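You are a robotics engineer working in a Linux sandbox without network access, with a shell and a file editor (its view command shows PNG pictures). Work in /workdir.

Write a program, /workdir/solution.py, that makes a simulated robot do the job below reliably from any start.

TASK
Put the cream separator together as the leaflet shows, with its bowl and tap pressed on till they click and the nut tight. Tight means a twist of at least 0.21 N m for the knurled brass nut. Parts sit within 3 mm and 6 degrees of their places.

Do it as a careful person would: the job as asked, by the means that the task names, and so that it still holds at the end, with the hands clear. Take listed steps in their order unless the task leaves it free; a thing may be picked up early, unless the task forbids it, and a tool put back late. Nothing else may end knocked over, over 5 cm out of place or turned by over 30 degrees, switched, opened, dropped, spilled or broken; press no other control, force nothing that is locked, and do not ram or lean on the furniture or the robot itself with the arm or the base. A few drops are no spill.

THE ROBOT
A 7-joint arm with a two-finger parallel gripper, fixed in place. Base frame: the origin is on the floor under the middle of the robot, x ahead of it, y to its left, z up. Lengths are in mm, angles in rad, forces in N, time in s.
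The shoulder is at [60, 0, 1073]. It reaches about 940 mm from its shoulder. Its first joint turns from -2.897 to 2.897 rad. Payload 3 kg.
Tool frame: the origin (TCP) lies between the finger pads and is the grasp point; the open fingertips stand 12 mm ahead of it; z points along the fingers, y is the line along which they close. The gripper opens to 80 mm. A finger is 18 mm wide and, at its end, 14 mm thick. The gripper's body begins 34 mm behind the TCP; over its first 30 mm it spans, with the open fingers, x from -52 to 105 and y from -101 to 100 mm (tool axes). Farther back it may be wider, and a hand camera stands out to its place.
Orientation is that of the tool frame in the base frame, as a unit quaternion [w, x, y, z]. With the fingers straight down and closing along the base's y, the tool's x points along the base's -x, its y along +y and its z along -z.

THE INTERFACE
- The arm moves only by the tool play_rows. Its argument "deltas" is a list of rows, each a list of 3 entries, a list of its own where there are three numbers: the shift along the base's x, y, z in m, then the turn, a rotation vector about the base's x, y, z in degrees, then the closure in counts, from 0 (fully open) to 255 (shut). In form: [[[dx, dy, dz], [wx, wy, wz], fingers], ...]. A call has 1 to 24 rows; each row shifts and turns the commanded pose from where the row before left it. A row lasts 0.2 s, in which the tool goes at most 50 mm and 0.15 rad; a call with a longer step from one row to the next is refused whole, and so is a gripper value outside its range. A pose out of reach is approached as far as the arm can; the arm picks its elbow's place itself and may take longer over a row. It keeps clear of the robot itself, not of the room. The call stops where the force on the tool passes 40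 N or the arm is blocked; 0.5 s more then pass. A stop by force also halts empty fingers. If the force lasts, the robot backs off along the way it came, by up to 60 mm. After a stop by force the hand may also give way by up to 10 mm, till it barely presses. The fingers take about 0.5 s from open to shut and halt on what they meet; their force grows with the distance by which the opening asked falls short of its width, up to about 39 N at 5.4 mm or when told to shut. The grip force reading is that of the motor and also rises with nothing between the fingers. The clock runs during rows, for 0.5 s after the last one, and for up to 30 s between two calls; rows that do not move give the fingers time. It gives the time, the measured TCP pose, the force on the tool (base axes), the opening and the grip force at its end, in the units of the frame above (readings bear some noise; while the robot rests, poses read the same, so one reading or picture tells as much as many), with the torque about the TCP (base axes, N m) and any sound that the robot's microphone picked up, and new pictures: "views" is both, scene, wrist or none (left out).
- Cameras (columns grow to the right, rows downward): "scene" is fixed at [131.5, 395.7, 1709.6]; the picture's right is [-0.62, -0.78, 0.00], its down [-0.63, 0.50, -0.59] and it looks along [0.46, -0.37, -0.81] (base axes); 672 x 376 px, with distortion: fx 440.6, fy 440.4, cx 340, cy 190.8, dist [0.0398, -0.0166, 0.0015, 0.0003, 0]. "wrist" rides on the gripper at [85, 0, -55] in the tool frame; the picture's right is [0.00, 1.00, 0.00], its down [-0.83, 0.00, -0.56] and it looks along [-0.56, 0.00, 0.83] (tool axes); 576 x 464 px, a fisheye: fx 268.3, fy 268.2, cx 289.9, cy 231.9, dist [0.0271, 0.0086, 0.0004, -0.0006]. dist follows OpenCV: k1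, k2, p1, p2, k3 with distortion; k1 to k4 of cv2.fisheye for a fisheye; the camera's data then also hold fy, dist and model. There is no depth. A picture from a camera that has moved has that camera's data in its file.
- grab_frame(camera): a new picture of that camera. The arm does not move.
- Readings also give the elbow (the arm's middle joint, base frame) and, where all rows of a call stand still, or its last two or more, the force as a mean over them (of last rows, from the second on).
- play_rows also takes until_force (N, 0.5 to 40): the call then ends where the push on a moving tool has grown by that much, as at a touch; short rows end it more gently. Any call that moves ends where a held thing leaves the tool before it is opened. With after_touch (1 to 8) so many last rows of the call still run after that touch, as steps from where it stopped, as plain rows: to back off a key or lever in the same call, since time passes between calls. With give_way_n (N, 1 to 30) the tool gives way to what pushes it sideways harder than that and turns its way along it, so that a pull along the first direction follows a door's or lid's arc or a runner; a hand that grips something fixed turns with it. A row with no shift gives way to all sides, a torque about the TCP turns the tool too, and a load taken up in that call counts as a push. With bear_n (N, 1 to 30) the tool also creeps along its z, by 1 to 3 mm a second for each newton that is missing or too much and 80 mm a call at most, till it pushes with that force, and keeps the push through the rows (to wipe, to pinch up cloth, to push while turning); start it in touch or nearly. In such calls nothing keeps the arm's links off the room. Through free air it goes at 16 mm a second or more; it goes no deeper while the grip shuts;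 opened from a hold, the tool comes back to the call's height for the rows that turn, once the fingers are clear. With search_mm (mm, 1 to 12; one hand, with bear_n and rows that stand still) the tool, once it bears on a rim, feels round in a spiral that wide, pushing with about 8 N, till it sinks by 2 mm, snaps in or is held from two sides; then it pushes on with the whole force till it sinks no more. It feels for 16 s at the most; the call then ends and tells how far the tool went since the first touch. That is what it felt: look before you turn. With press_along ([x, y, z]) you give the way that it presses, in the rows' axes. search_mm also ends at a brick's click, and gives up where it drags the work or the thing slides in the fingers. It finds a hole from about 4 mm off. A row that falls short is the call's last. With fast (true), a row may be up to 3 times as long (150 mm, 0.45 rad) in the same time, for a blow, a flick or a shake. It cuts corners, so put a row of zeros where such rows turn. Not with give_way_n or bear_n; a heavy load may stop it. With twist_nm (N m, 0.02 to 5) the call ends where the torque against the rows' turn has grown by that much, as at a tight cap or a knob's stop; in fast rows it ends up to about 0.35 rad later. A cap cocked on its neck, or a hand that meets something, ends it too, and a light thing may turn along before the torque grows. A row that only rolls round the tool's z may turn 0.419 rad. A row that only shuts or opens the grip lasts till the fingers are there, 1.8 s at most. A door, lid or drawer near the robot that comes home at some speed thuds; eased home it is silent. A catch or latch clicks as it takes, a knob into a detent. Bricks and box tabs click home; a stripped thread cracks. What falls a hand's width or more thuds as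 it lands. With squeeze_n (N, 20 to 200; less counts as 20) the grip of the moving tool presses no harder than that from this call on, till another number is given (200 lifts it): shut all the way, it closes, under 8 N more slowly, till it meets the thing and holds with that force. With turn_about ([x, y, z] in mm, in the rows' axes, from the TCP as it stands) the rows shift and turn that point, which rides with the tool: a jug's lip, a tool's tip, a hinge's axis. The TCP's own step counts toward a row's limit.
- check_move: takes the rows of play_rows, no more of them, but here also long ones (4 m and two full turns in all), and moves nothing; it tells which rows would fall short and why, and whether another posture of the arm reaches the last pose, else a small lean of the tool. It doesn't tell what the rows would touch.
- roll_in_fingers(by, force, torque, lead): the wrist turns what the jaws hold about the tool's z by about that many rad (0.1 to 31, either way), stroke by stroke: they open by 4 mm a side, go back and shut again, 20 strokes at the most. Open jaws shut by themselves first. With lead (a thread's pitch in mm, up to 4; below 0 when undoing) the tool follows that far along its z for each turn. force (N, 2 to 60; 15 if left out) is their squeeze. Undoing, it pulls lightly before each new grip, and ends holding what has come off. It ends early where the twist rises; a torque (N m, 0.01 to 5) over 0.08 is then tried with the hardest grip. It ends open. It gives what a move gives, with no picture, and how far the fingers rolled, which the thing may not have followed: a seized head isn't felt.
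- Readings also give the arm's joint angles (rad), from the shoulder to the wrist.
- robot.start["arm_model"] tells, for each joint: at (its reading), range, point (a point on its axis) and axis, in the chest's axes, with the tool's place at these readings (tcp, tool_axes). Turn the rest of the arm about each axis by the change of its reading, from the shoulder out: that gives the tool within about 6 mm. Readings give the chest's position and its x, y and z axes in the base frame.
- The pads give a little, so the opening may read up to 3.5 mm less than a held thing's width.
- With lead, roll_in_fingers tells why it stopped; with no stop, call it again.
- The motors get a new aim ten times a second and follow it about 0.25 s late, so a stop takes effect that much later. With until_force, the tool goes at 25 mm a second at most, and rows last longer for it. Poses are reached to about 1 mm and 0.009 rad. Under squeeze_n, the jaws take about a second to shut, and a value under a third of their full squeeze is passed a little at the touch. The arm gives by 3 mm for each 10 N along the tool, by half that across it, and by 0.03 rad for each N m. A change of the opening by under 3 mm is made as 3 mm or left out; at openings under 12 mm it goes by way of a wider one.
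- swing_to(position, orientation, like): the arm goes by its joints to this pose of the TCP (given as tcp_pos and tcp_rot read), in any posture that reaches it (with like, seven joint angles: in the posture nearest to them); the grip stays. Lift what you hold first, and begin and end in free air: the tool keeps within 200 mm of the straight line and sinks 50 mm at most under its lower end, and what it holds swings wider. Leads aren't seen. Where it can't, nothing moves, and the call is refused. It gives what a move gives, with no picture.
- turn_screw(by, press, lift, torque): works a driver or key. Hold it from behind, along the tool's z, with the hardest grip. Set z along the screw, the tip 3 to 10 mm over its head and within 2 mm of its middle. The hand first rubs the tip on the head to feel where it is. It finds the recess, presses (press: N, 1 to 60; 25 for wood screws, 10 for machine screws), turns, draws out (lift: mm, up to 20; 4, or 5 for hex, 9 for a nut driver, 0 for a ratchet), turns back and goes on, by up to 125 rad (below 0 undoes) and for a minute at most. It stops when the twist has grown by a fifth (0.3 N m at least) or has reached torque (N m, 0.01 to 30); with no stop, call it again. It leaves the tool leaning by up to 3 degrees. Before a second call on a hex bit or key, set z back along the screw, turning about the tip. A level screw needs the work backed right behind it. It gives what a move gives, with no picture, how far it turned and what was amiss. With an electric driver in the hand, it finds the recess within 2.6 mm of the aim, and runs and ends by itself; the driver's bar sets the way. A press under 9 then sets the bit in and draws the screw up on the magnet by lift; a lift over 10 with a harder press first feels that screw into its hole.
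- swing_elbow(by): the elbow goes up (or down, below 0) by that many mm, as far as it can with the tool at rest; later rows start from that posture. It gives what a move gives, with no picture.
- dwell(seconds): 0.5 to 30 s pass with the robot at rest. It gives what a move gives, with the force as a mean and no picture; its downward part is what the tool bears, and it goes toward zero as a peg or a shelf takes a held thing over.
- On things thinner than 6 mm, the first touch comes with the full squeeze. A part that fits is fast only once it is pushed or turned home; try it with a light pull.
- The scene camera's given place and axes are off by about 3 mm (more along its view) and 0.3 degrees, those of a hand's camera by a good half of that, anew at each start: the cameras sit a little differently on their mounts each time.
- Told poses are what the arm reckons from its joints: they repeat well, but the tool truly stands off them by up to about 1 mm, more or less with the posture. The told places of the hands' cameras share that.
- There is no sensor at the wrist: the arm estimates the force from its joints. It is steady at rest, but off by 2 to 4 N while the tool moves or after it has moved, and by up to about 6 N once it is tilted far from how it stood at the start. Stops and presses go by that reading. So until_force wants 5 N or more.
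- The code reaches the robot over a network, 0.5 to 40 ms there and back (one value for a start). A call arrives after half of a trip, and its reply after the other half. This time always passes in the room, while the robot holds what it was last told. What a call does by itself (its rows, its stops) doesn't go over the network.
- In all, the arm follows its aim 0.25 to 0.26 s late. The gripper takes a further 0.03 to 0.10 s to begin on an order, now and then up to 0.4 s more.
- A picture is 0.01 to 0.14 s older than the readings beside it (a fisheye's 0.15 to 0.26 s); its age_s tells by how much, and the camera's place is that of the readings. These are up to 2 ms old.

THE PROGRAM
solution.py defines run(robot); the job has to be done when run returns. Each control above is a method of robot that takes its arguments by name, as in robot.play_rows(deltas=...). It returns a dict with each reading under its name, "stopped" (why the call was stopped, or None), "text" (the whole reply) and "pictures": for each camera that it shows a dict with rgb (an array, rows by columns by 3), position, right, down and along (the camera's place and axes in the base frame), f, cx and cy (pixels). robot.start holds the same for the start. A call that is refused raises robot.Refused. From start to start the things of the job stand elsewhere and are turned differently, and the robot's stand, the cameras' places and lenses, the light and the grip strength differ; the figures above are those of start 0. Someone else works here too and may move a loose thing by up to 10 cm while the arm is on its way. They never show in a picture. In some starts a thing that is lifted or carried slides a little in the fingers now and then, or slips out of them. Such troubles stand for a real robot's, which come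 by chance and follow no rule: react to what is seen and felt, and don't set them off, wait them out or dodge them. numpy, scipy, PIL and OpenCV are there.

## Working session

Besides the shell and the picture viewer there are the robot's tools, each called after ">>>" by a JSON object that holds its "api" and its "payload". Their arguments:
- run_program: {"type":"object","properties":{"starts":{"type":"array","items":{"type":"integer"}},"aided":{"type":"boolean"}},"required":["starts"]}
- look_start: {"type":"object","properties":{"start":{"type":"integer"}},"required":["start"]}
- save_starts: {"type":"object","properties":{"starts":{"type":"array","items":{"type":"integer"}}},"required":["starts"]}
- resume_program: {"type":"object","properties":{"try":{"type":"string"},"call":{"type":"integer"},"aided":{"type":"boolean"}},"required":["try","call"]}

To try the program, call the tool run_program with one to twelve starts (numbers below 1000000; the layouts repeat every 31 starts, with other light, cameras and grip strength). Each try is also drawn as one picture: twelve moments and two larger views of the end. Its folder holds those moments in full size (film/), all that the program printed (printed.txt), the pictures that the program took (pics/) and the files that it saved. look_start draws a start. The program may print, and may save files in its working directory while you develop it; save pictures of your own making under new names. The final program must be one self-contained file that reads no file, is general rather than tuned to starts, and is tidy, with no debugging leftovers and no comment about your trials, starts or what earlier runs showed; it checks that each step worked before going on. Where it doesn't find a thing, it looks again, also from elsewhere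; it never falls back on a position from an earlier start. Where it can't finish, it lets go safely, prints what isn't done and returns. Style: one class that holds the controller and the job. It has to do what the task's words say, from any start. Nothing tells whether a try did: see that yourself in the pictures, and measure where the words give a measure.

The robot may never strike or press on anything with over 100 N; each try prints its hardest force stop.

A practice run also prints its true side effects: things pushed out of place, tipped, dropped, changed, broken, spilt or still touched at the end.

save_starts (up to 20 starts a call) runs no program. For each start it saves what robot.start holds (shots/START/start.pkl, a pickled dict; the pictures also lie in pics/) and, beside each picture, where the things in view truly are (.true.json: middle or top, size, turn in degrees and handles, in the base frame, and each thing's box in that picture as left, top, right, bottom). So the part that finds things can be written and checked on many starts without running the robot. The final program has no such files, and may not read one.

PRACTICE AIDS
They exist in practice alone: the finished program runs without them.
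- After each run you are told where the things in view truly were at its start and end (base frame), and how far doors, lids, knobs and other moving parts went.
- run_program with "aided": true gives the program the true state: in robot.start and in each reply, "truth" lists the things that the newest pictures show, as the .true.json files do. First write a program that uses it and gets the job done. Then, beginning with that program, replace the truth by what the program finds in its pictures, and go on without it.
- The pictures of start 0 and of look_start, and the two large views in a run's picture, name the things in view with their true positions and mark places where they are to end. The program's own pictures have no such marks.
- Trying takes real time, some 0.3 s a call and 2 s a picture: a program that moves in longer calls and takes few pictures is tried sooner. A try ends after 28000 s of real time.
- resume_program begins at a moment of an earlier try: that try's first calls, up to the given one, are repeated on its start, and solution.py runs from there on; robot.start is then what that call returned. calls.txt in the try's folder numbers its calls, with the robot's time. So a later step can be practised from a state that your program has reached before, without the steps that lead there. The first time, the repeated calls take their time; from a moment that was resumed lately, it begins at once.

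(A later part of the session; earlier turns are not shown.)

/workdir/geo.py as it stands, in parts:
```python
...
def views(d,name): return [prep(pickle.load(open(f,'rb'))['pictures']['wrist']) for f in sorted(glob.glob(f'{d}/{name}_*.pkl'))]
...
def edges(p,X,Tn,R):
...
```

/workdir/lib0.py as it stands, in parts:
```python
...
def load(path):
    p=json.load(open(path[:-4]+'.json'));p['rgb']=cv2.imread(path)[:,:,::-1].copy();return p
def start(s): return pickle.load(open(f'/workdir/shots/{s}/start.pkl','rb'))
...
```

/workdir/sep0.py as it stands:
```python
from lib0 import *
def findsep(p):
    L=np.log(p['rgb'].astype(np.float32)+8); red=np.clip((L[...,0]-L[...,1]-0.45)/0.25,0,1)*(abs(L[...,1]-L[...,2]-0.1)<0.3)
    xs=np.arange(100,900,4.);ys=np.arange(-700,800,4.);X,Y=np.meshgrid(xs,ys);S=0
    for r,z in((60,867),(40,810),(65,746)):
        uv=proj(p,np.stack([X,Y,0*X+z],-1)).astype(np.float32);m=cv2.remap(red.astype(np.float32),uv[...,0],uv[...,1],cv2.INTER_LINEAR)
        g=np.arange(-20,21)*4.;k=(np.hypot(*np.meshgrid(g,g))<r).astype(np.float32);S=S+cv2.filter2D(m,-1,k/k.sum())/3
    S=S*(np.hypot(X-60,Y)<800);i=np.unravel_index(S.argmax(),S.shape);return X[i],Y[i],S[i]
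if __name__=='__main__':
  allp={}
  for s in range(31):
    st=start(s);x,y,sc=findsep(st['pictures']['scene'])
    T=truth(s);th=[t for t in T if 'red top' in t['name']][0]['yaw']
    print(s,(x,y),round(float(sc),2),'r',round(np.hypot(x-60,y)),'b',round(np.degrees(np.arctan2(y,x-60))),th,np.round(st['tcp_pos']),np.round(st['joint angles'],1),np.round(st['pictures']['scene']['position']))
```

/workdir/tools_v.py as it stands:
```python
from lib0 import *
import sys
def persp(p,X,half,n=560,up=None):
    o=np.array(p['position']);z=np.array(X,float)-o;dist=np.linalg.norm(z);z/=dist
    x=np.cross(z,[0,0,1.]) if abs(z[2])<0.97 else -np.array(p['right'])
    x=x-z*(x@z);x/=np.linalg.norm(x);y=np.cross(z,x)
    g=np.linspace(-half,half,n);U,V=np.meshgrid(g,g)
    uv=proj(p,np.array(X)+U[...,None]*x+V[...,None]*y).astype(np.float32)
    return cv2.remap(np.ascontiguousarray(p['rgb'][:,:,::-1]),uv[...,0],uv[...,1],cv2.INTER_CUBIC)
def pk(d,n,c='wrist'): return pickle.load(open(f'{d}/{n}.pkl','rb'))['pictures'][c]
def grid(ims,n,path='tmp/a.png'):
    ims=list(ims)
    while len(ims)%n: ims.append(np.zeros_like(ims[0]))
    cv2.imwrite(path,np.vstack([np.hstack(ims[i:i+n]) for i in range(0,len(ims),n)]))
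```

```bash
mkdir -p /workdir/src; cd /workdir; cat > src/a_head.py <<'E'
"""Puts the cream separator together.

The hand camera is calibrated on the stand, and all parts are found by matching their
known shapes to the pictures. Each part is then looked at from close by, picked up with
a grasp that keeps the whole arm clear, measured in the fingers, set down by touch and
checked in a picture. Lengths are in mm and forces in N; tool angles are in degrees.
"""
from types import SimpleNamespace

import cv2
import numpy as np
from scipy.spatial.transform import Rotation

TABLE = 740.0
UP = np.array([0.0, 0.0, 1.0])


E
cat > src/b_shapes.py <<'E'
# ---------------------------------------------------------------- shapes

# Hues as log(R/G) and log(G/B), less those of the table's wood, and how far they may be off.
HUES = {
    "wood": (0.0, 0.0, 0.09), "plain": (-0.14, -0.15, 0.1), "red": (0.75, 0.0, 0.35),
    "blue": (-0.62, -0.6, 0.35), "yellow": (0.02, 0.75, 0.35), "orange": (0.38, 0.4, 0.22),
    "brass": (0.07, 0.4, 0.25), "black": (-0.08, -0.1, 0.2),
}


def shape(hue, body, rings, patches, sides=(), lines=(), stands_at=0.0):
    """A solid of revolution about z, with (r, z) counted from the middle of its foot.

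    body is its section, rings are the circles that show as edges, patches the circles
    that show its hue, sides the stretches of the section that give an outline, and
    lines any straight edges.
    """
    section = np.zeros((640, 320), np.uint8)
    if body:
        cv2.fillPoly(section, [np.round(2 * np.array(body)).astype(np.int32)], 1)
    return SimpleNamespace(
        hue=hue, body=np.array(body, float), section=section, rings=rings, patches=patches,
        sides=np.array(sides, float), lines=np.array(lines, float), stands_at=stands_at,
        radius=max((r for r, _ in body), default=0), height=max((z for _, z in body), default=0))


def spout_shape(hue, hole, length):
    return shape(
        hue, [(hole, 22), (56, 8), (56, 0), (60, 6), (60, 26), (57, 26), (57, 11), (hole, 24.5)],
        [(60, 26), (57, 26), (hole, 24.5)], [(58.5, 26), (48, 15), (hole + 6, 22)],
        lines=[[(66, y, 20), (length - 4, y, 20)] for y in (-10.5, 10.5)])


PLATE = [(65, 65, 6), (-65, 65, 6), (-65, -65, 6), (65, -65, 6)]
BOARD = [(0, -207, 0), (0, 207, 0), (138, 207, 270), (138, -207, 0 + 270)]
SHAPES = {
    "stand": shape(
        "red", [(0, 0), (44, 0), (32, 60), (50, 96), (60, 127), (57, 127), (49.5, 99.5), (0, 99.5)],
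        [(60, 127), (57, 127), (49.5, 99.5)], [(58.5, 127), (35, 99.5), (38, 70), (55, 6)],
        lines=[[PLATE[i - 1], PLATE[i]] for i in range(4)]),
    "base": shape(
        "plain", [(0, 0), (37, 0), (37, 6), (30, 7), (11, 24.5), (7.5, 25), (7.5, 72.5), (6.3, 74), (0, 74)],
        [(37, 6), (33, 7), (31, 7), (11, 24.5), (6.3, 74)], [(35, 6), (26, 11), (16, 20), (3, 74)],
        sides=[[(7.5, 28), (7.5, 70)]]),
    "white disc": shape(
        "plain", [(0, 0), (29, 0), (29, 2), (11.5, 21), (0, 21)],
        [(29, 1.3), (11.5, 21), (8.3, 21)], [(26, 5), (20, 12), (14, 18)],
        sides=[[(27, 4.2), (13, 19.4)]], stands_at=29),
    "red disc": shape(
        "red", [(0, 0), (29, 0), (29, 2), (11.5, 20), (11.5, 30), (0, 30)],
        [(29, 1.3), (11.5, 30), (8.3, 30)], [(26, 5), (20, 12), (14, 18)],
        sides=[[(27, 4.2), (13, 19.4)]], stands_at=29),
    "hood": shape(
        "plain", [(0, 0), (35, 0), (35, 26.6), (15.5, 46), (15.5, 58), (0, 58)],
        [(35, 0), (35, 26.6), (15.5, 46), (15.5, 58), (8, 58)], [(30, 31), (21, 40), (12, 58)],
        sides=[[(35, 2), (35, 25)], [(15.5, 48), (15.5, 56)]]),
    "nut": shape(
        "brass", [(0, 0), (14, 0), (14, 12), (0, 12)],
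        [(14, 0), (14, 12), (7.8, 12)], [(11, 12)], sides=[[(14, 2), (14, 10)]]),
    "blue spout": spout_shape("blue", 29, 117),
    "yellow spout": spout_shape("yellow", 18, 130),
    "chamber": shape(
        "plain", [(0, 0), (56, 0), (60, 6), (60, 46), (57, 46), (57, 22), (29, 22), (29, 32.4), (26, 32.4), (26, 22), (0, 22)],
        [(60, 46), (57, 46), (29, 32.4), (26, 32.4)], [(58.5, 46), (43, 22), (15, 22)]),
    "float": shape(
        "orange", [(0, 0), (24, 0), (24, 7.2), (6, 9.5), (6, 22), (0, 22)],
        [(24, 0), (24, 7.2), (6, 22)], [(20, 8), (11, 9)]),
    "tank": shape(
        "plain", [(0, 0), (58, 0), (60, 8), (92, 37), (98, 91), (94, 91), (88.4, 38), (58, 11), (10.5, 11), (10.5, 26.5), (0, 26.5)],
        [(98, 91), (94, 91), (88.4, 38), (58, 11), (10.5, 26.5), (7.5, 26.5)], [(96, 91), (73, 25), (35, 11)]),
    "tap": shape(
        "black", [(0, 0), (7, 0), (7, 18), (3.5, 18), (3.5, 88), (11, 88), (11, 105), (8.3, 108), (0, 108)],
        [(11, 88), (11, 105), (8.3, 108)], [(4, 108), (8, 96), (0, 70), (0, 45)],
        sides=[[(3.5, 26), (3.5, 84)], [(11, 90), (11, 103)]]),
}


E
cat > src/c_vision.py <<'E'
# ---------------------------------------------------------------- pictures

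def unit(v):
    return v / (np.linalg.norm(v, axis=-1, keepdims=True) + 1e-12)


def heading(degrees):
    a = np.radians(degrees)
    return np.stack([np.cos(a), np.sin(a), 0 * a], -1)


def wrap(degrees):
    return (degrees + 180) % 360 - 180


def frame(position, yaw=0.0):
    """The 4 x 4 pose of something that stands upright."""
    pose = np.eye(4)
    pose[:3, :3] = Rotation.from_euler("z", yaw, degrees=True).as_matrix()
    pose[:3, 3] = position
    return pose


def placed(pose, points):
    return points @ pose[:3, :3].T + pose[:3, 3]


def yaw_of(pose):
    return np.degrees(np.arctan2(pose[1, 0], pose[0, 0]))


def tilt_of(pose):
    return np.degrees(np.arccos(np.clip(pose[2, 2], -1, 1)))


def circle(r, z, count):
    return r * heading(np.arange(count) * 360 / count) + z * UP


def project(view, points):
    x, y, z = np.moveaxis((points - view.position) @ view.axes.T, -1, 0)
    k = view.dist
    if view.fisheye:
        r = np.hypot(x, y) + 1e-9
        angle = np.arctan2(r, z)
        s = angle * angle
        scale = angle * (1 + s * (k[0] + s * (k[1] + s * (k[2] + s * k[3])))) / r
        u, v = x * scale, y * scale
    else:
        x, y = (np.clip(c / np.maximum(z, 1), -1.2, 1.2) for c in (x, y))
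        s = x * x + y * y
        scale = 1 + s * (k[0] + s * (k[1] + s * k[4]))
        u = x * scale + 2 * k[2] * x * y + k[3] * (s + 2 * x * x)
        v = y * scale + k[2] * (s + 2 * y * y) + 2 * k[3] * x * y
    return np.stack([u, v], -1) * view.focal + view.centre


def sample(image, pixels, method=cv2.INTER_LINEAR):
    flat = pixels.reshape(-1, 2).astype(np.float32)
    padded = np.pad(flat, ((0, 1024 - len(flat) % 1024), (0, 0))).reshape(-1, 1024, 2)
    values = cv2.remap(image, padded, None, method).reshape(-1, *image.shape[2:])
    return values[:len(flat)].reshape(pixels.shape[:-1] + image.shape[2:])


def make_view(picture):
    """A picture with its camera, its colour gradients and its hues."""
    rgb = picture["rgb"].astype(np.float32)
    smooth = cv2.GaussianBlur(rgb, (0, 0), 0.7)
    level = cv2.GaussianBlur(rgb.mean(2), (0, 0), 6)[..., None] + 15
    gx, gy = (cv2.Sobel(smooth, cv2.CV_32F, *d, ksize=1) / (2 * level) for d in ((1, 0), (0, 1)))
    xx, yy, xy = (gx * gx).sum(2), (gy * gy).sum(2), (gx * gy).sum(2)
    log = np.log(smooth + 8)
    return SimpleNamespace(
        position=np.array(picture["position"], float),
        axes=np.array([picture["right"], picture["down"], picture["along"]], float),
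        focal=np.array([picture["f"], picture["fy"]]), centre=np.array([picture["cx"], picture["cy"]]),
        dist=picture["dist"], fisheye=picture["model"] == "fisheye", gx=gx, gy=gy,
        grain=np.dstack([xx - yy, 2 * xy]) / (xx + yy + 0.045 ** 2)[..., None],
        colour=np.dstack([log[..., 0] - log[..., 1], log[..., 1] - log[..., 2], log[..., 1]]),
        clear=np.ones(rgb.shape[:2], np.float32))


def remount(view, change):
    """Shifts (mm) and turns (rad) a view's camera along and about its own axes."""
    view.position = view.position + change[:3] @ view.axes
    view.axes = Rotation.from_rotvec(change[3:]).as_matrix().T @ view.axes


def mask_hand(view, tool, opening):
    """Marks the pixels that the hand or the lens's rim takes up."""
    rows, columns = np.indices(view.clear.shape)
    view.clear[np.hypot(columns - view.centre[0], rows - view.centre[1]) > 1.09 * view.focal[0]] = 0
    edge = project(view, placed(tool, np.array([(27, y, -32) for y in np.linspace(-130, 130, 27)])))
    outlines = [np.vstack([edge, [(edge[-1, 0], 999), (edge[0, 0], 999)]])]
    for side in (-1, 1):
        for low, high in (((13, -1, 15), (-10, -1, 17)), ((-10, 1, 17), (-36, 4, 30))):
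            corners = [(x, side * (opening / 2 + y), z) for z, *ys in (low, high) for y in ys for x in (-11.5, 11.5)]
            outlines.append(cv2.convexHull(project(view, placed(tool, np.array(corners))).astype(np.float32)))
    for outline in outlines:
        cv2.fillPoly(view.clear, [outline.round().astype(np.int32)], 0)


def wood_colour(view, around):
    """The table's colour: the commonest one near a place on it."""
    points = np.concatenate([circle(r, 0, 90) for r in range(90, 260, 8)]) + (*around[:2], TABLE)
    pixels = project(view, points)
    colours = sample(view.colour, pixels)[sample(view.clear, pixels) > 0.99]
    wood = np.median(colours, 0)
    for _ in range(4):
        wood = np.median(colours[np.argsort(np.abs(colours - wood) @ (1, 1, 0.15))[:len(colours) // 2]], 0)
    return wood


def likeness(view, hue, points):
    """How well the picture has that hue at these points (0 to 1), and whether it shows them."""
    pixels = project(view, points)
    colour = sample(view.colour, pixels) - view.wood
    a, b, tolerance = HUES[hue]
    like = np.clip(2 - 2 * np.hypot(colour[..., 0] - a, colour[..., 1] - b) / tolerance * 0.75, 0, 1)
    dark = np.clip((-0.45 - colour[..., 2]) / 0.3, 0, 1)
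    if hue == "black":
        like = like * dark
    shown = sample(view.clear, pixels) > 0.99
    return like * shown, shown


def in_sight(form, points, eye):
    """Which points of a shape its own body doesn't hide from the eye (all in its frame)."""
    way = points[:, None] + unit(eye - points)[:, None] * np.arange(3, 2.2 * form.radius + form.height + 4, 1.5)[:, None]
    r = np.minimum(2 * np.hypot(way[..., 0], way[..., 1]) + 1.5, 319).astype(int)
    z = np.minimum(2 * way[..., 2] + 1.5, 639).astype(int)
    return ~((z > 1) & (form.section[np.maximum(z, 0), r] > 0)).any(1)


def edge_points(form, pose, eye, spacing=3.0, above=-1.0):
    """Points on the edges that a shape shows to the eye, and the edges' directions there."""
    eye = placed(np.linalg.inv(pose), eye)
    points, tangents = [], []
    for r, z in form.rings:
        points.append(circle(r, z, int(np.clip(2 * np.pi * r / spacing, 48 / spacing, 192 / spacing))))
        tangents.append(np.cross(UP, points[-1]) / r)
    lines = list(form.lines)
    for (r0, z0), (r1, z1) in form.sides:
        cosine = (r0 + (r1 - r0) / (z1 - z0) * (eye[2] - z0)) / (np.hypot(*eye[:2]) + 1e-9)
        if abs(cosine) < 0.9:
            for sign in (-1, 1):
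                out = heading(np.degrees(np.arctan2(eye[1], eye[0]) + sign * np.arccos(cosine)))
                lines.append((r0 * out + z0 * UP, r1 * out + z1 * UP))
    for a, b in lines:
        points.append(np.linspace(a, b, int(np.clip(np.linalg.norm(b - a) / spacing, 2, 72 / spacing))))
        tangents.append(np.tile(unit(b - a), (len(points[-1]), 1)))
    points, tangents = np.concatenate(points), np.concatenate(tangents)
    keep = in_sight(form, points, eye) & (points[:, 2] >= above)
    return placed(pose, points[keep]), tangents[keep] @ pose[:3, :3].T


def edge_normals(view, points, tangents):
    pixels = project(view, points)
    along = unit(project(view, points + 0.1 * tangents) - pixels)
    return pixels, np.stack([along[..., 1], -along[..., 0]], -1)


def agreement(view, pixels, normals):
    """Near 1 where the picture has an edge with that normal, near 0 on plain ground."""
    grain = sample(view.grain, pixels)
    nx, ny = normals[..., 0], normals[..., 1]
    return grain[..., 0] * (nx * nx - ny * ny) + grain[..., 1] * 2 * nx * ny


def match(views, form, pose, shifts, spacing=3.0, above=-1.0):
    """How well the shape's edges show in the views, for each shift of its pose."""
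    total, count, expected = 0, 0, 0
    for view in views:
        points, tangents = edge_points(form, pose, view.position, spacing, above)
        pixels, normals = edge_normals(view, points + shifts[:, None], tangents)
        shown = sample(view.clear, pixels) > 0.99
        total = total + (agreement(view, pixels, normals) * shown).sum(1)
        count, expected = count + shown.sum(1), max(expected, len(points))
    return total / np.maximum(count, 0.5 * expected + 1)


def hue_match(views, form, pose, shifts):
    points = placed(pose, np.concatenate([circle(r, z, 6) for r, z in form.patches]))
    likes, shown = zip(*(likeness(view, form.hue, points + shifts[:, None]) for view in views))
    return np.sum(likes, (0, 2)) / np.maximum(np.sum(shown, (0, 2)), len(points) / 2)


def fit(views, form, pose, spread, basis=None, above=-1.0, mount_spread=(0,) * 6):
    """Fits a shape to the edges in the views.

    spread says how far the pose may be off along (mm) and about (degrees) the axes of
    basis. With mount_spread the camera's seat is fitted too, and the views are corrected.
    Returns the pose, how well its edges show (0 to 1) and the camera's correction.
    """
    basis = frame(pose[:3, 3]) if basis is None else basis
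    axes, pivot = basis[:3, :3], basis[:3, 3]
    spread = np.r_[spread, mount_spread] * np.tile([1, 1, 1] + [np.pi / 180] * 3, 2)
    random, moved = np.random.default_rng(0), np.zeros(12)
    for reach in (30, 8, 2, 1.5, 1.5):
        offsets = np.linspace(-reach, reach, 121 if reach > 2 else 17)
        slopes, profiles = [], []
        for view in views:
            points, tangents = edge_points(form, pose, view.position, above=above)
            pixels, normals = edge_normals(view, points, tangents)
            across = pixels[:, None] + offsets[:, None] * normals[:, None]
            shown = sample(view.clear, across) > 0.99
            pull = np.stack([((project(view, points + 0.1 * e) - pixels) * normals).sum(1) for e in np.eye(3)], 1) / 0.1
            slopes.append(np.hstack([pull @ axes, np.cross(points - pivot, pull) @ axes, -pull @ view.axes.T,
                                     -np.cross(points - view.position, pull) @ view.axes.T]) * spread)
            if reach > 2:
                profiles.append(agreement(view, across, normals[:, None]) * shown)
            else:
                gx, gy = (sample(g, across, cv2.INTER_CUBIC) for g in (view.gx, view.gy))
                strength = np.linalg.norm(gx * normals[:, None, :1] + gy * normals[:, None, 1:], axis=2)
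                profiles.append(strength * shown.all(1, keepdims=True))
        slopes, profiles = np.concatenate(slopes), np.concatenate(profiles)
        if len(slopes) < 12:
            break
        step = (best_draw(slopes, profiles, reach, moved, random) if reach > 2
                else least_squares_step(slopes, profiles, offsets, moved))
        moved += step
        step = step * spread
        change = np.eye(4)
        change[:3, :3] = Rotation.from_rotvec(axes @ step[3:6]).as_matrix()
        change[:3, 3] = pivot + axes @ step[:3] - change[:3, :3] @ pivot
        pose, pivot = change @ pose, pivot + axes @ step[:3]
        for view in views:
            remount(view, step[6:])
    return pose, match(views, form, pose, np.zeros((1, 3)), above=above)[0], (moved * spread)[6:]


def best_draw(slopes, profiles, reach, moved, random):
    """The step that brings most edge points onto edges, from ever narrower random draws."""
    skip = len(slopes) // 300 + 1
    slopes, profiles = slopes[::skip], np.pad(profiles[::skip], ((0, 0), (1, 1)))
    width = 1.0 if reach > 10 else 0.3
    draws = np.vstack([np.zeros(12), width * random.standard_normal((2500, 12))])
    for _ in range(5):
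        index = np.clip(draws @ slopes.T * (60 / reach) + 61.5, 0, 122).astype(int)
        score = profiles[np.arange(len(slopes)), index].mean(1) - 0.002 * ((draws + moved) ** 2).sum(1)
        best = draws[np.argsort(-score)[:25]]
        width *= 0.5
        draws = np.vstack([best, np.repeat(best, 30, 0) + width * random.standard_normal((750, 12))])
    return best[0]


def least_squares_step(slopes, profiles, offsets, moved):
    """The step that puts the edge points on the nearest peaks of contrast."""
    rows = np.arange(len(profiles))
    before, here, after = profiles[:, :-2], profiles[:, 1:-1], profiles[:, 2:]
    peaks = (here > before) & (here >= after) & (here > 0.02)
    i = (peaks * here * np.exp(-0.5 * (offsets[1:-1] / 1.5) ** 2)).argmax(1)
    a, b, c = before[rows, i], here[rows, i], after[rows, i]
    gaps = offsets[i + 1] + (offsets[1] - offsets[0]) * 0.5 * (a - c) / np.minimum(a - 2 * b + c, -1e-9)
    trust, step = peaks[rows, i] * np.minimum(b / 0.12, 1), np.zeros(12)
    gaps = np.where(trust > 0, gaps, 0)
    for _ in range(5):
        weighted = slopes.T * (trust / (1 + ((gaps - slopes @ step) / 0.5) ** 2))
        step = np.linalg.solve(weighted @ slopes + np.eye(12), weighted @ gaps - moved)
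    return step


E
cat > dev.py <<'E'
import pickle,glob,time,sys
import numpy as np, cv2
src=''.join(open(f).read() for f in sorted(glob.glob('/workdir/src/[a-y]_*.py')))
exec(compile(src,'core','exec'),globals())
import lib0
from tools_v import grid
def toolpose(r):
    T=np.eye(4);q=r['tcp_rot'];T[:3,:3]=Rotation.from_quat([q[1],q[2],q[3],q[0]]).as_matrix();T[:3,3]=r['tcp_pos'];return T
def lv(path,mount=None,cam='wrist'):
    r=pickle.load(open(path,'rb'));p=r['pictures'][cam];v=make_view(p);v.rgb=p['rgb'];v.tool=toolpose(r);v.width=r['gripper_width']
    if mount is not None: remount(v,mount)
    if cam=='wrist': mask_hand(v,v.tool,v.width)
    return v
def draw(v,items=(),k=2,crop=None,mask=False,size=None):
    im=(255*(v.rgb[:,:,::-1]/255.)**.8).astype(np.uint8)
    if mask: im=(im*(0.5+0.5*v.clear[...,None])+(1-v.clear[...,None])*[0,60,0]).astype(np.uint8)
    o=np.zeros(2)
    if crop is not None:
        c=project(v,np.array(crop[0],float));h=crop[1];o=np.round(c-h);k=size/(2*h)
        im=cv2.warpAffine(im,np.array([[k,0,(0.5-o[0])*k-.5],[0,k,(0.5-o[1])*k-.5]]),(size,size),flags=cv2.INTER_CUBIC)
    else: im=cv2.resize(im,None,fx=k,fy=k,interpolation=cv2.INTER_CUBIC)
    for form,pose in items:
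        P,_=edge_points(form,pose,v.position)
        for u in (project(v,P)-o+.5)*k-.5: cv2.circle(im,(int(u[0]*16),int(u[1]*16)),14,(0,255,0),-1,cv2.LINE_AA,4)
    return im
E
cat > t_cal.py <<'E'
from dev import *
from sep0 import findsep
CR={0:(842,-100,0),1:(737,384,45),2:(631,348,45),3:(631,348,45),4:(702,348,45),5:(560,489,45),6:(642,150,0),7:(666,525,45),9:(489,560,45),10:(702,348,45),11:(701,490,45),12:(489,560,45)}
out={};ims=[]
for s,(cx,cy,th) in CR.items():
    d='runs/010_start%d/'%s;V=[lv(d+'cal_%d.pkl'%i) for i in range(5)]+[lv(d+'sur_0.pkl')]
    x,y,_=findsep(lib0.start(s)['pictures']['scene']);F=SHAPES['stand'];t=time.time()
    P,sc,_=fit(V[:1],F,frame((x,y,TABLE),th),(10,10,3,0,0,3))
    P[2,3]=TABLE
    P,sc2,m=fit(V,F,P,(4,4,0,0,0,2),mount_spread=(2.5,2.5,2.5,.2,.2,.2))
    P,sc3,m2=fit(V,F,P,(1,1,0,0,0,1),mount_spread=(1,1,1,.15,.15,.15));m=m+m2
    print(s,(P[:2,3]-np.array([cx,cy])+112.3*heading(np.array(th*1.))[:2]).round(1),round(yaw_of(P),2),np.round([sc,sc2,sc3],2),m[:3].round(2),np.degrees(m[3:]).round(2),m2[:3].round(2),round(time.time()-t,1))
    out[s]=(P,m)
    if s in (0,5): ims+=[draw(V[i],[(F,P)],k=1.25,mask=True) for i in (0,3,5)]
pickle.dump(out,open('tmp/cal.pkl','wb'));grid(ims,3)
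E
python t_cal.py
```

```text
Traceback (most recent call last):
  File "/workdir/t_cal.py", line 6, in <module>
    d='runs/010_start%d/'%s;V=[lv(d+'cal_%d.pkl'%i) for i in range(5)]+[lv(d+'sur_0.pkl')]
                               ~~^^^^^^^^^^^^^^^^^^
  File "/workdir/dev.py", line 10, in lv
    r=pickle.load(open(path,'rb'));p=r['pictures'][cam];v=make_view(p);v.rgb=p['rgb'];v.tool=toolpose(r);v.width=r['gripper_width']
                                                                                             ~~~~~~~~^^^
  File "/workdir/dev.py", line 8, in toolpose
    T=np.eye(4);q=r['tcp_rot'];T[:3,:3]=Rotation.from_quat([q[1],q[2],q[3],q[0]]).as_matrix();T[:3,3]=r['tcp_pos'];return T
                  ~^^^^^^^^^^^
KeyError: 'tcp_rot'
```

View /workdir/tmp/a.png

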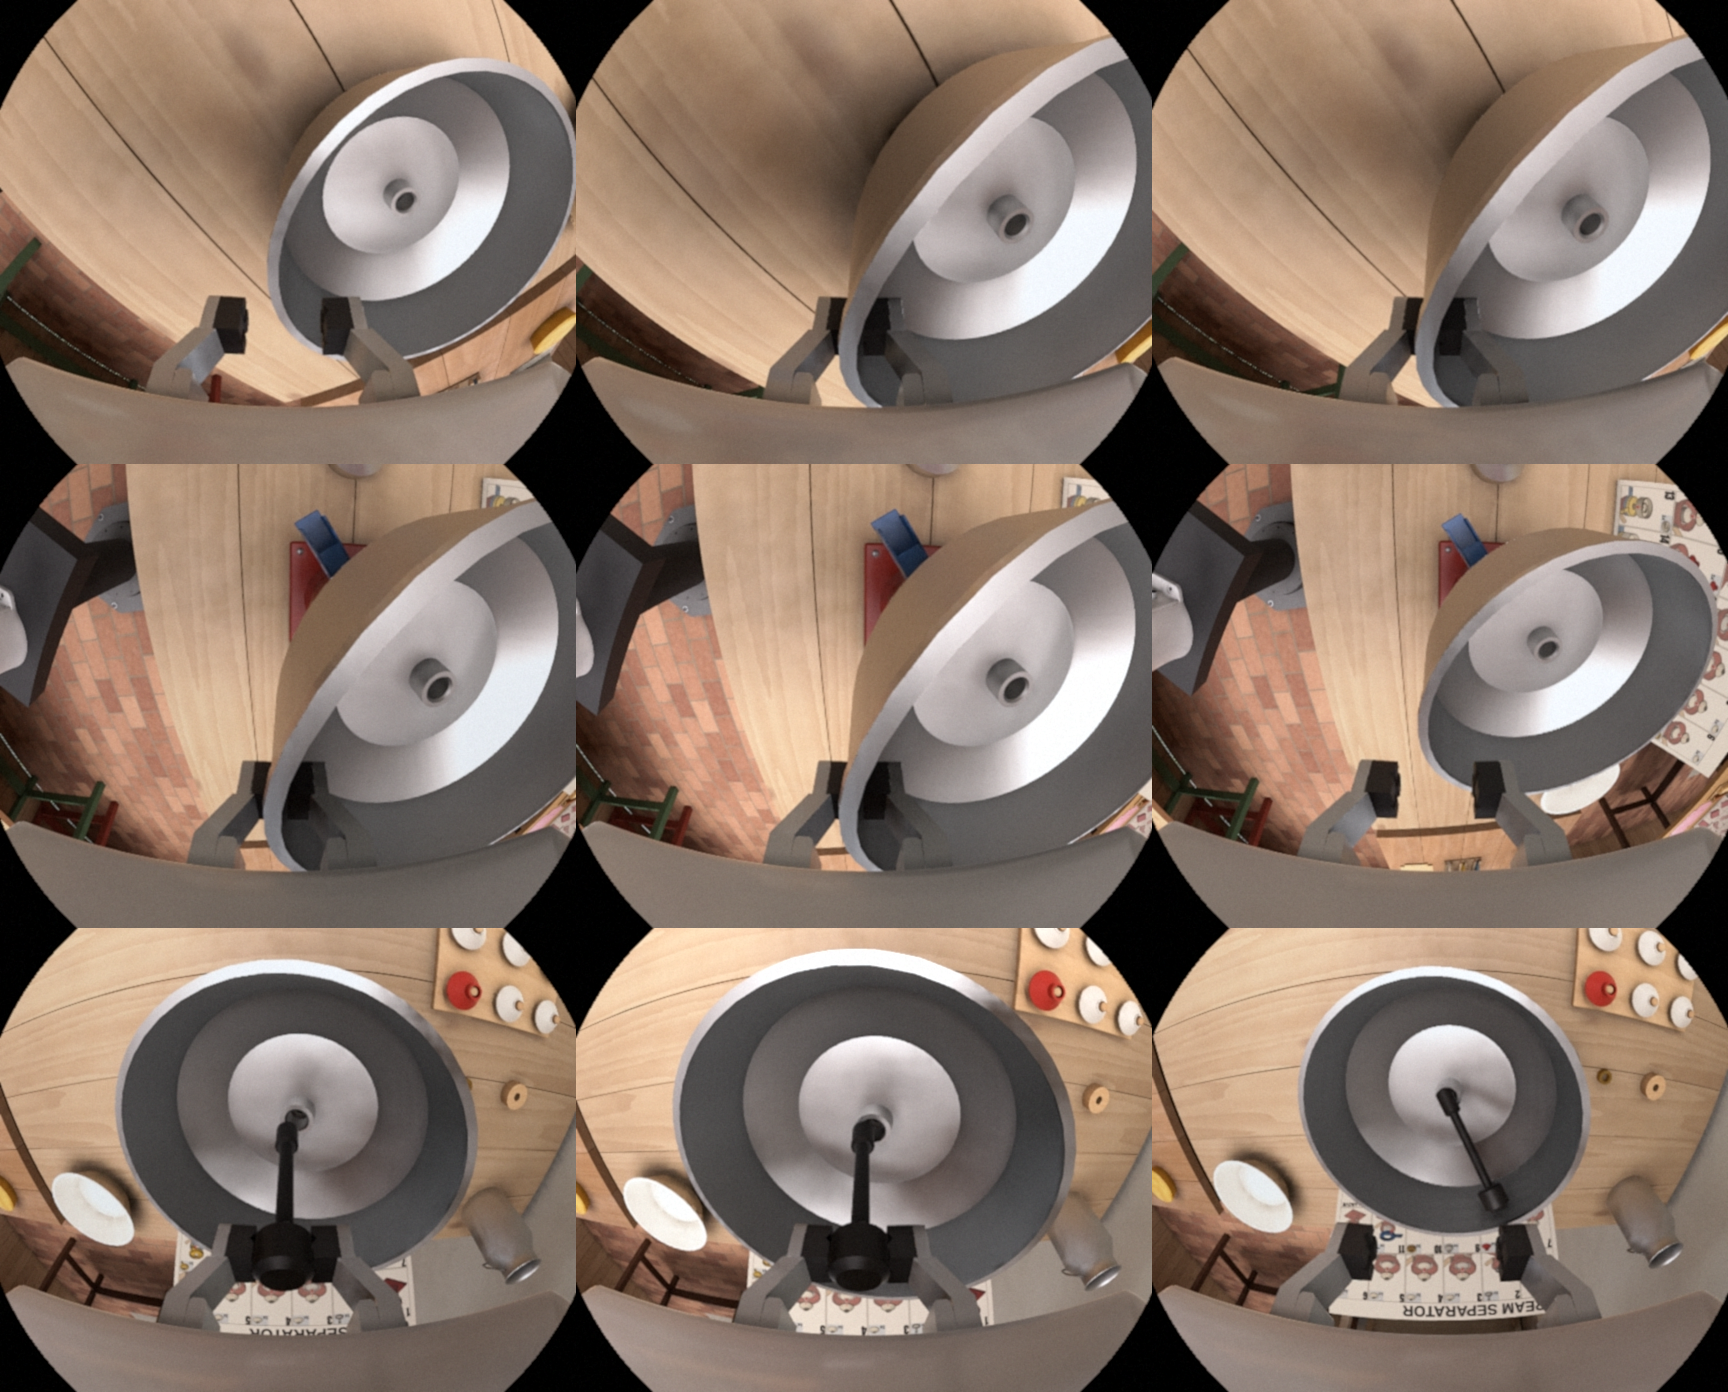

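```bash
cd /workdir; python - <<'E'
import re
s=open('dev.py').read()
s=s.replace("def lv(path,mount=None,cam='wrist'):","def lv(path,mount=None,cam='wrist',width=80):")
s=s.replace("v.tool=toolpose(r);v.width=r['gripper_width']\n","""v.width=r.get('gripper_width',width)
    if 'tcp_rot' in r: v.tool=toolpose(r)
    else:
        st=lib0.start(int(path.split('_start')[1].split('/')[0])%31);M=np.linalg.inv(toolpose(st))@campose(st['pictures']['wrist']);v.tool=campose(p)@np.linalg.inv(M)
""")
s=s.replace("def lv(","def campose(p):\n    T=np.eye(4);T[:3,:3]=np.array([p['right'],p['down'],p['along']]).T;T[:3,3]=p['position'];return T\ndef lv(")
open('dev.py','w').write(s)
E
python -c "
from dev import *
for s in range(0,31,5):
    st=lib0.start(s);M=np.linalg.inv(toolpose(st))@campose(st['pictures']['wrist']);p=st['pictures']['wrist'];print(M[:3,3].round(1),M[:3,2].round(3),p['f'],p['cx'],p['cy'],p['rgb'].shape,st['pictures']['scene']['model'],st['pictures']['scene']['f'])
"; python t_cal.py
```

```text
[ 85.7  -0.5 -55. ] [-0.564  0.001  0.826] 268.3 289.9 231.9 (464, 576, 3) radial 440.6
[ 85.4   0.  -54.7] [-0.563 -0.001  0.827] 268.3 289.9 231.9 (464, 576, 3) radial 396.9
[ 84.7  -0.3 -54.9] [-0.563 -0.     0.827] 268.3 289.9 231.9 (464, 576, 3) radial 457.4
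[ 85.7  -0.2 -54.7] [-0.563  0.001  0.826] 268.3 289.9 231.9 (464, 576, 3) radial 491.9
[ 85.3  -0.8 -54.9] [-0.561  0.     0.828] 268.3 289.9 231.9 (464, 576, 3) radial 504.6
[ 85.1   0.5 -54.6] [-0.564  0.001  0.826] 268.3 289.9 231.9 (464, 576, 3) radial 431.6
[ 85.8  -0.5 -54.4] [-0.564  0.001  0.826] 268.3 289.9 231.9 (464, 576, 3) radial 376.9
0 [ 0.1 -0.7] 0.03 [0.82 0.77 0.77] [ 0.58 -1.    1.71] [-0.02  0.06 -0.04] [-0.02 -0.01  0.  ] 0.8
1 [-0.7 -1. ] 44.78 [0.83 0.75 0.75] [ 0.77 -2.11  1.4 ] [-0.28  0.38  0.15] [-0.09 -0.06  0.01] 0.7
2 [-0.2 -0.4] 44.99 [0.83 0.79 0.79] [-0.24 -1.37 -0.78] [-0.15  0.49 -0.13] [-0.2  -0.02 -0.  ] 0.7
3 [-0.7 -0.2] 45.27 [0.81 0.75 0.75] [0.5  1.25 1.31] [-0.04  0.1  -0.17] [-0.03 -0.01  0.01] 0.5
4 [0.3 0.2] 45.08 [0.8  0.75 0.75] [-0.74 -1.16  0.15] [-0.1   0.11  0.08] [-0.04 -0.02 -0.  ] 0.6
5 [-0.6  0.7] 44.86 [0.82 0.77 0.77] [ 1.06 -1.44  1.82] [-0.18  0.13  0.13] [-0.04 -0.05 -0.  ] 0.5
6 [0.8 0.5] -0.02 [0.82 0.74 0.74] [-2.43 -1.02  2.25] [-0.21 -0.03  0.05] [-0.02 -0.06  0.  ] 0.5
7 [-0.8  1. ] 45.08 [0.84 0.77 0.77] [ 0.94  0.72 -0.13] [-0.35  0.02 -0.23] [ 0.   -0.07  0.  ] 0.6
9 [ 0.8 -0.4] 45.08 [0.81 0.75 0.75] [0.89 0.85 2.37] [-0.14  0.27  0.07] [-0.08 -0.03  0.  ] 0.6
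10 [ 0.2 -0.5] 45.04 [0.83 0.79 0.79] [ 0.42  0.05 -1.89] [-0.02  0.18 -0.08] [-0.05 -0.01 -0.01] 0.7
11 [-0.5  0.1] 44.97 [0.83 0.76 0.76] [ 0.57 -0.55 -0.29] [-0.06 -0.15 -0.11] [ 0.07 -0.02  0.01] 0.7
12 [0.2 0.4] 44.94 [0.79 0.73 0.73] [-1.34  0.54  0.01] [-0.14  0.11 -0.08] [-0.05 -0.03 -0.  ] 0.6
```

```bash
cd /workdir; cat > t_n.py <<'E'
from dev import *
import re
for s in (0,6,7):
    L=[l for l in open('runs/010_start%d/log.txt'%s)];R=[]
    for l in L:
        R.append(dict(tcp_pos=eval(re.search(r'tcp_pos: (\[[^\]]*\])',l)[1]),tcp_rot=eval(re.search(r'tcp_rot: (\[[^\]]*\])',l)[1])))
    st=lib0.start(s);print(s,(np.linalg.inv(toolpose(st))@campose(st['pictures']['wrist']))[:3,3].round(1),st['tcp_pos'],st['pictures']['wrist']['position'],st['pictures']['wrist']['right'])
    for n,i in (('sur_0',1),('sur_1',3),('sur_2',5),('cal_0',7),('cal_1',9),('cal_2',11),('cal_3',13),('cal_4',15)):
        p=pickle.load(open('runs/010_start%d/%s.pkl'%(s,n),'rb'))['pictures']['wrist'];T=toolpose(R[i]);M=np.linalg.inv(T)@campose(p)
        print('  ',n,M[:3,3].round(1),(T[:3,:3]@(M[:3,3]-[85,0,-55])).round(1),M[:3,2].round(4))
E
python t_n.py
```

```text
0 [ 85.7  -0.5 -55. ] [392.0, -286.1, 1084.1] [ 306.3 -286.4 1139.1] [1.7e-03 1.0e+00 9.0e-04]
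   sur_0 [ 85.4  -0.6 -54.8] [-0.5 -0.5 -0.2] [-5.623e-01  3.000e-04  8.269e-01]
   sur_1 [ 85.9   0.  -54.9] [-0.9 -0.4 -0.1] [-5.624e-01  6.000e-04  8.268e-01]
   sur_2 [ 85.2  -0.4 -54.6] [-0.4 -0.2 -0.4] [-5.618e-01 -4.000e-04  8.273e-01]
   cal_0 [ 85.2  -0.6 -54.8] [-0.3 -0.6 -0.2] [-0.5624  0.0012  0.8268]
   cal_1 [ 84.6  -0.5 -54.8] [-0.6 -0.3 -0.2] [-5.622e-01 -2.000e-04  8.270e-01]
   cal_2 [ 85.3  -0.6 -54.7] [-0.4 -0.6 -0.3] [-5.630e-01  4.000e-04  8.265e-01]
   cal_3 [ 85.5   0.3 -54.7] [-0.3 -0.5 -0.3] [-5.636e-01  1.000e-04  8.261e-01]
   cal_4 [ 84.6   0.7 -54.9] [-0.5 -0.6 -0.1] [-0.5613 -0.0023  0.8277]
6 [ 84.9   0.6 -54.8] [190.3, 476.0, 1066.2] [ 105.4  476.6 1121. ] [-1.e-03  1.e+00 -7.e-04]
   sur_0 [ 84.3   0.6 -54.9] [ 0.5  0.8 -0.1] [-0.5622 -0.0009  0.827 ]
   sur_1 [ 84.5   0.2 -54.8] [ 0.2  0.5 -0.2] [-5.619e-01  8.000e-04  8.273e-01]
   sur_2 [ 85.2   1.  -54.8] [ 0.2  1.  -0.2] [-5.635e-01 -2.000e-04  8.262e-01]
   cal_0 [ 84.7   0.4 -54.9] [ 0.2  0.4 -0.1] [-5.624e-01  1.000e-04  8.269e-01]
   cal_1 [ 85.6   0.5 -54.9] [ 0.3  0.7 -0.1] [-5.628e-01  5.000e-04  8.266e-01]
   cal_2 [ 84.4   0.5 -54.9] [ 0.4  0.7 -0.1] [-5.620e-01  2.000e-04  8.271e-01]
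   cal_3 [ 84.6  -0.6 -54.8] [ 0.5  0.6 -0.2] [-0.5622  0.001   0.827 ]
   cal_4 [ 85.5  -0.6 -54.7] [ 0.3  0.8 -0.3] [-0.5624  0.0025  0.8269]
7 [ 85.4   0.9 -54.8] [-78.3, 427.2, 1146.4] [-163.6  428.1 1201.4] [-0.0014  1.     -0.0021]
   sur_0 [ 84.7   0.6 -54.7] [-0.2  0.6 -0.3] [-5.595e-01  1.000e-04  8.289e-01]
   sur_1 [ 84.3   0.7 -54.4] [-0.5  0.9 -0.6] [-5.605e-01 -6.000e-04  8.282e-01]
   sur_2 [ 85.1   0.7 -54.8] [-0.1  0.7 -0.2] [-0.56   -0.0012  0.8285]
   cal_0 [ 84.8   0.7 -54.7] [-0.3  0.7 -0.3] [-0.5616  0.0012  0.8275]
   cal_1 [ 85.8   0.7 -54.8] [ 0.   1.  -0.2] [-0.563  -0.0022  0.8265]
   cal_2 [ 84.6   0.8 -54.6] [-0.2  0.8 -0.4] [-0.5606 -0.0012  0.828 ]
   cal_3 [ 84.2  -0.3 -55. ] [-0.3  0.8 -0. ] [-5.616e-01  6.000e-04  8.274e-01]
   cal_4 [ 85.4  -0.7 -55. ] [-0.1  0.8  0. ] [-0.5634  0.0022  0.8263]
```

View /workdir/tmp/a.png

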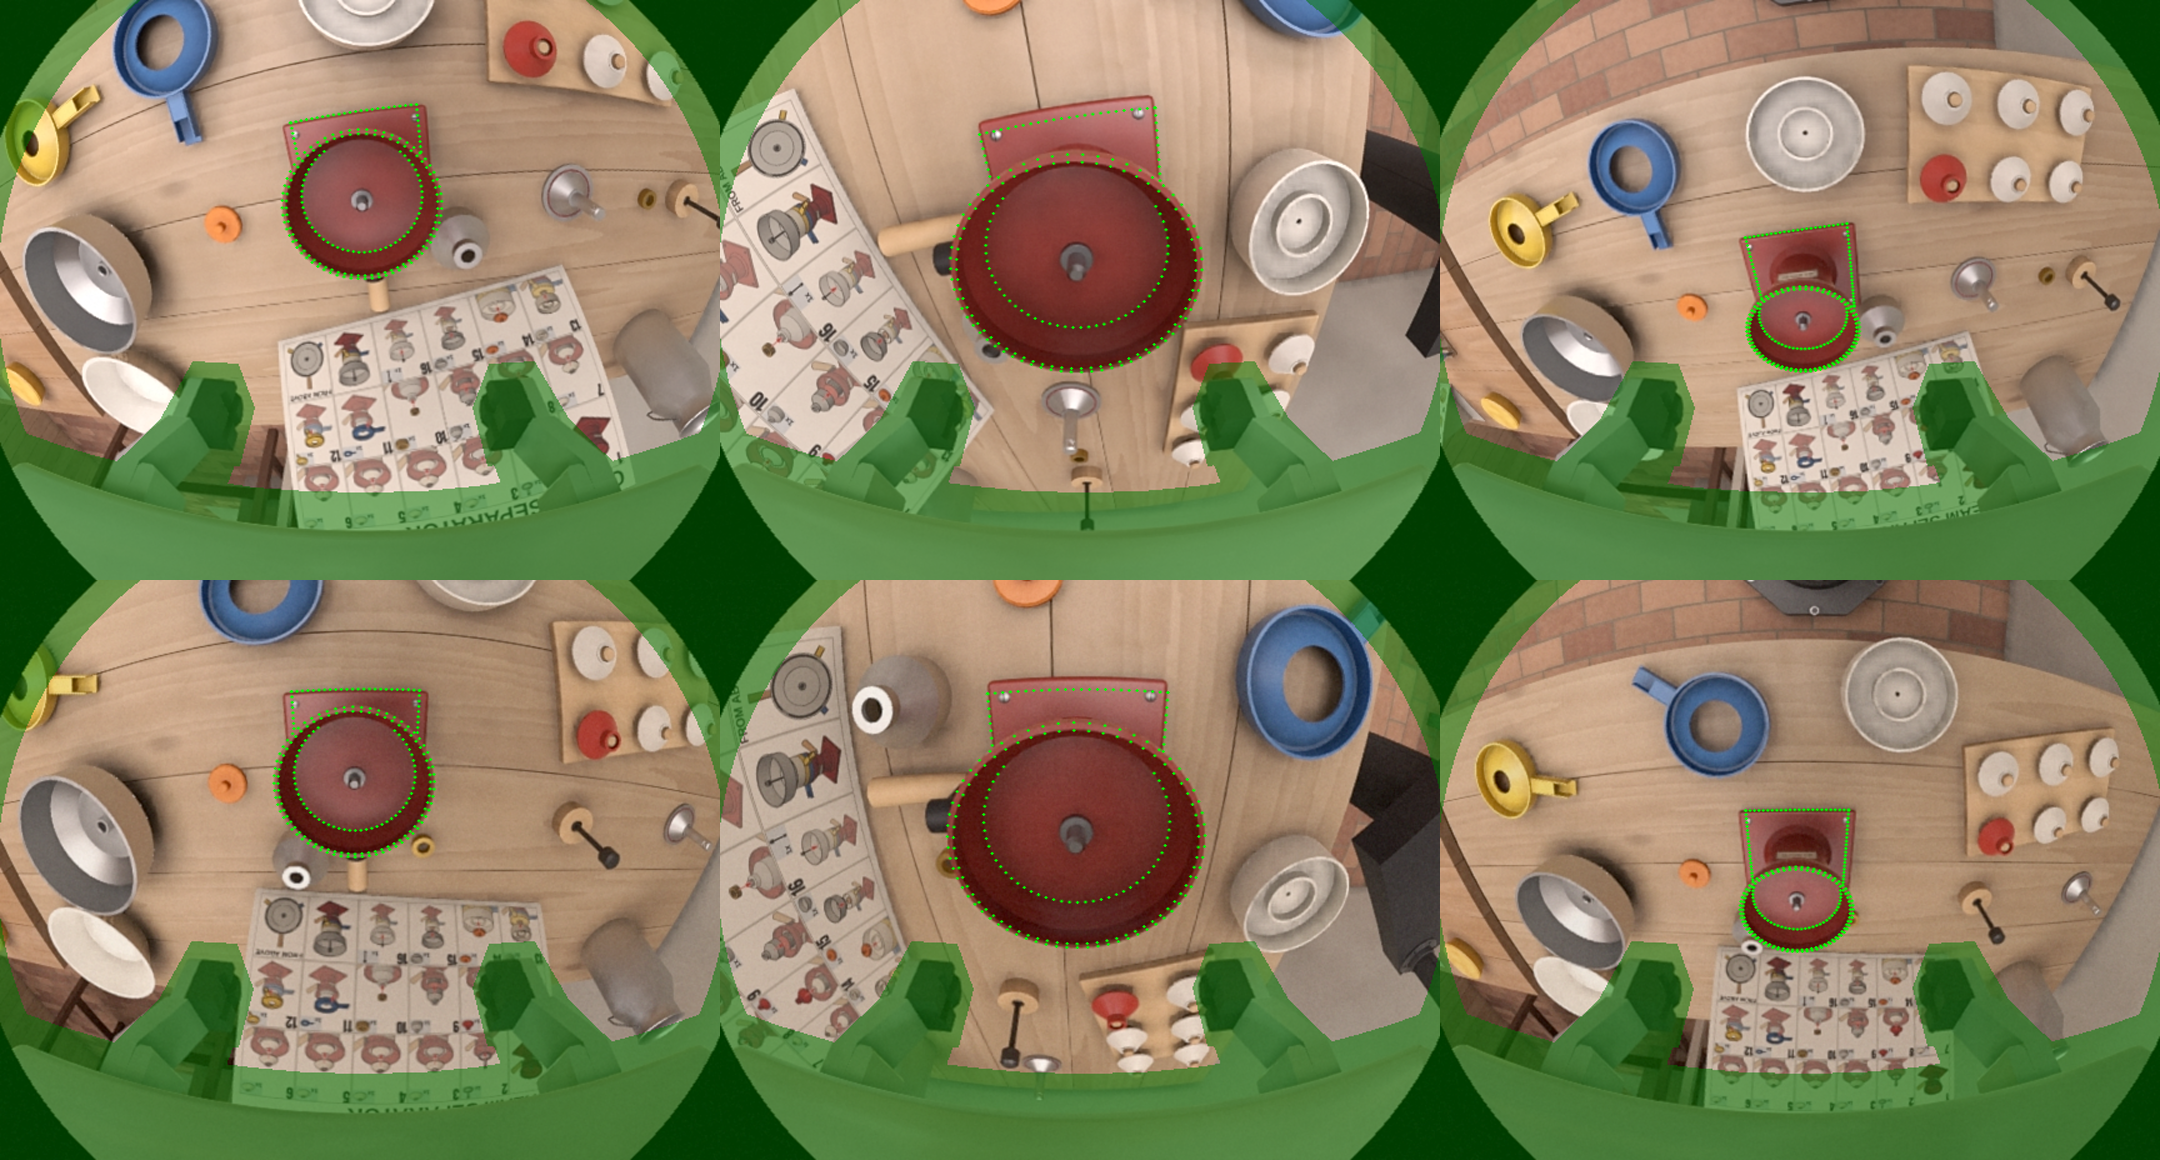

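```bash
cd /workdir; cat > t_top.py <<'E'
from dev import *
C=pickle.load(open('tmp/cal.pkl','rb'));ims=[]
for s in (0,1,5,6,9,12):
    P,m=C[s];d='runs/010_start%d/'%s
    f,l=np.meshgrid(np.arange(450,-350,-2.),np.arange(850,-850,-2.),indexing='ij');X=placed(P,np.stack([f,l,0*f],-1))
    acc=np.zeros(f.shape+(3,),np.uint8);best=np.full(f.shape,1e9)
    for n in ('sur_0','sur_1','sur_2','cal_0'):
        v=lv(d+n+'.pkl',m);u=project(v,X);ok=sample(v.clear,u)>.99;dist=np.where(ok,np.linalg.norm(X-v.position,axis=-1),1e9)
        k=dist<best;acc[k]=sample(v.rgb[:,:,::-1].copy(),u)[k];best=np.minimum(best,dist)
    for a in range(-800,801,100): cv2.line(acc,((850-a)//2,0),((850-a)//2,400),(0,255,0) if a==0 else (90,90,90),1)
    for a in range(-300,401,100): cv2.line(acc,(0,(450-a)//2),(850,(450-a)//2),(0,255,0) if a==0 else (90,90,90),1)
    ims.append(acc)
grid(ims,2)
E
python t_top.py
```

```text
(no output)
```

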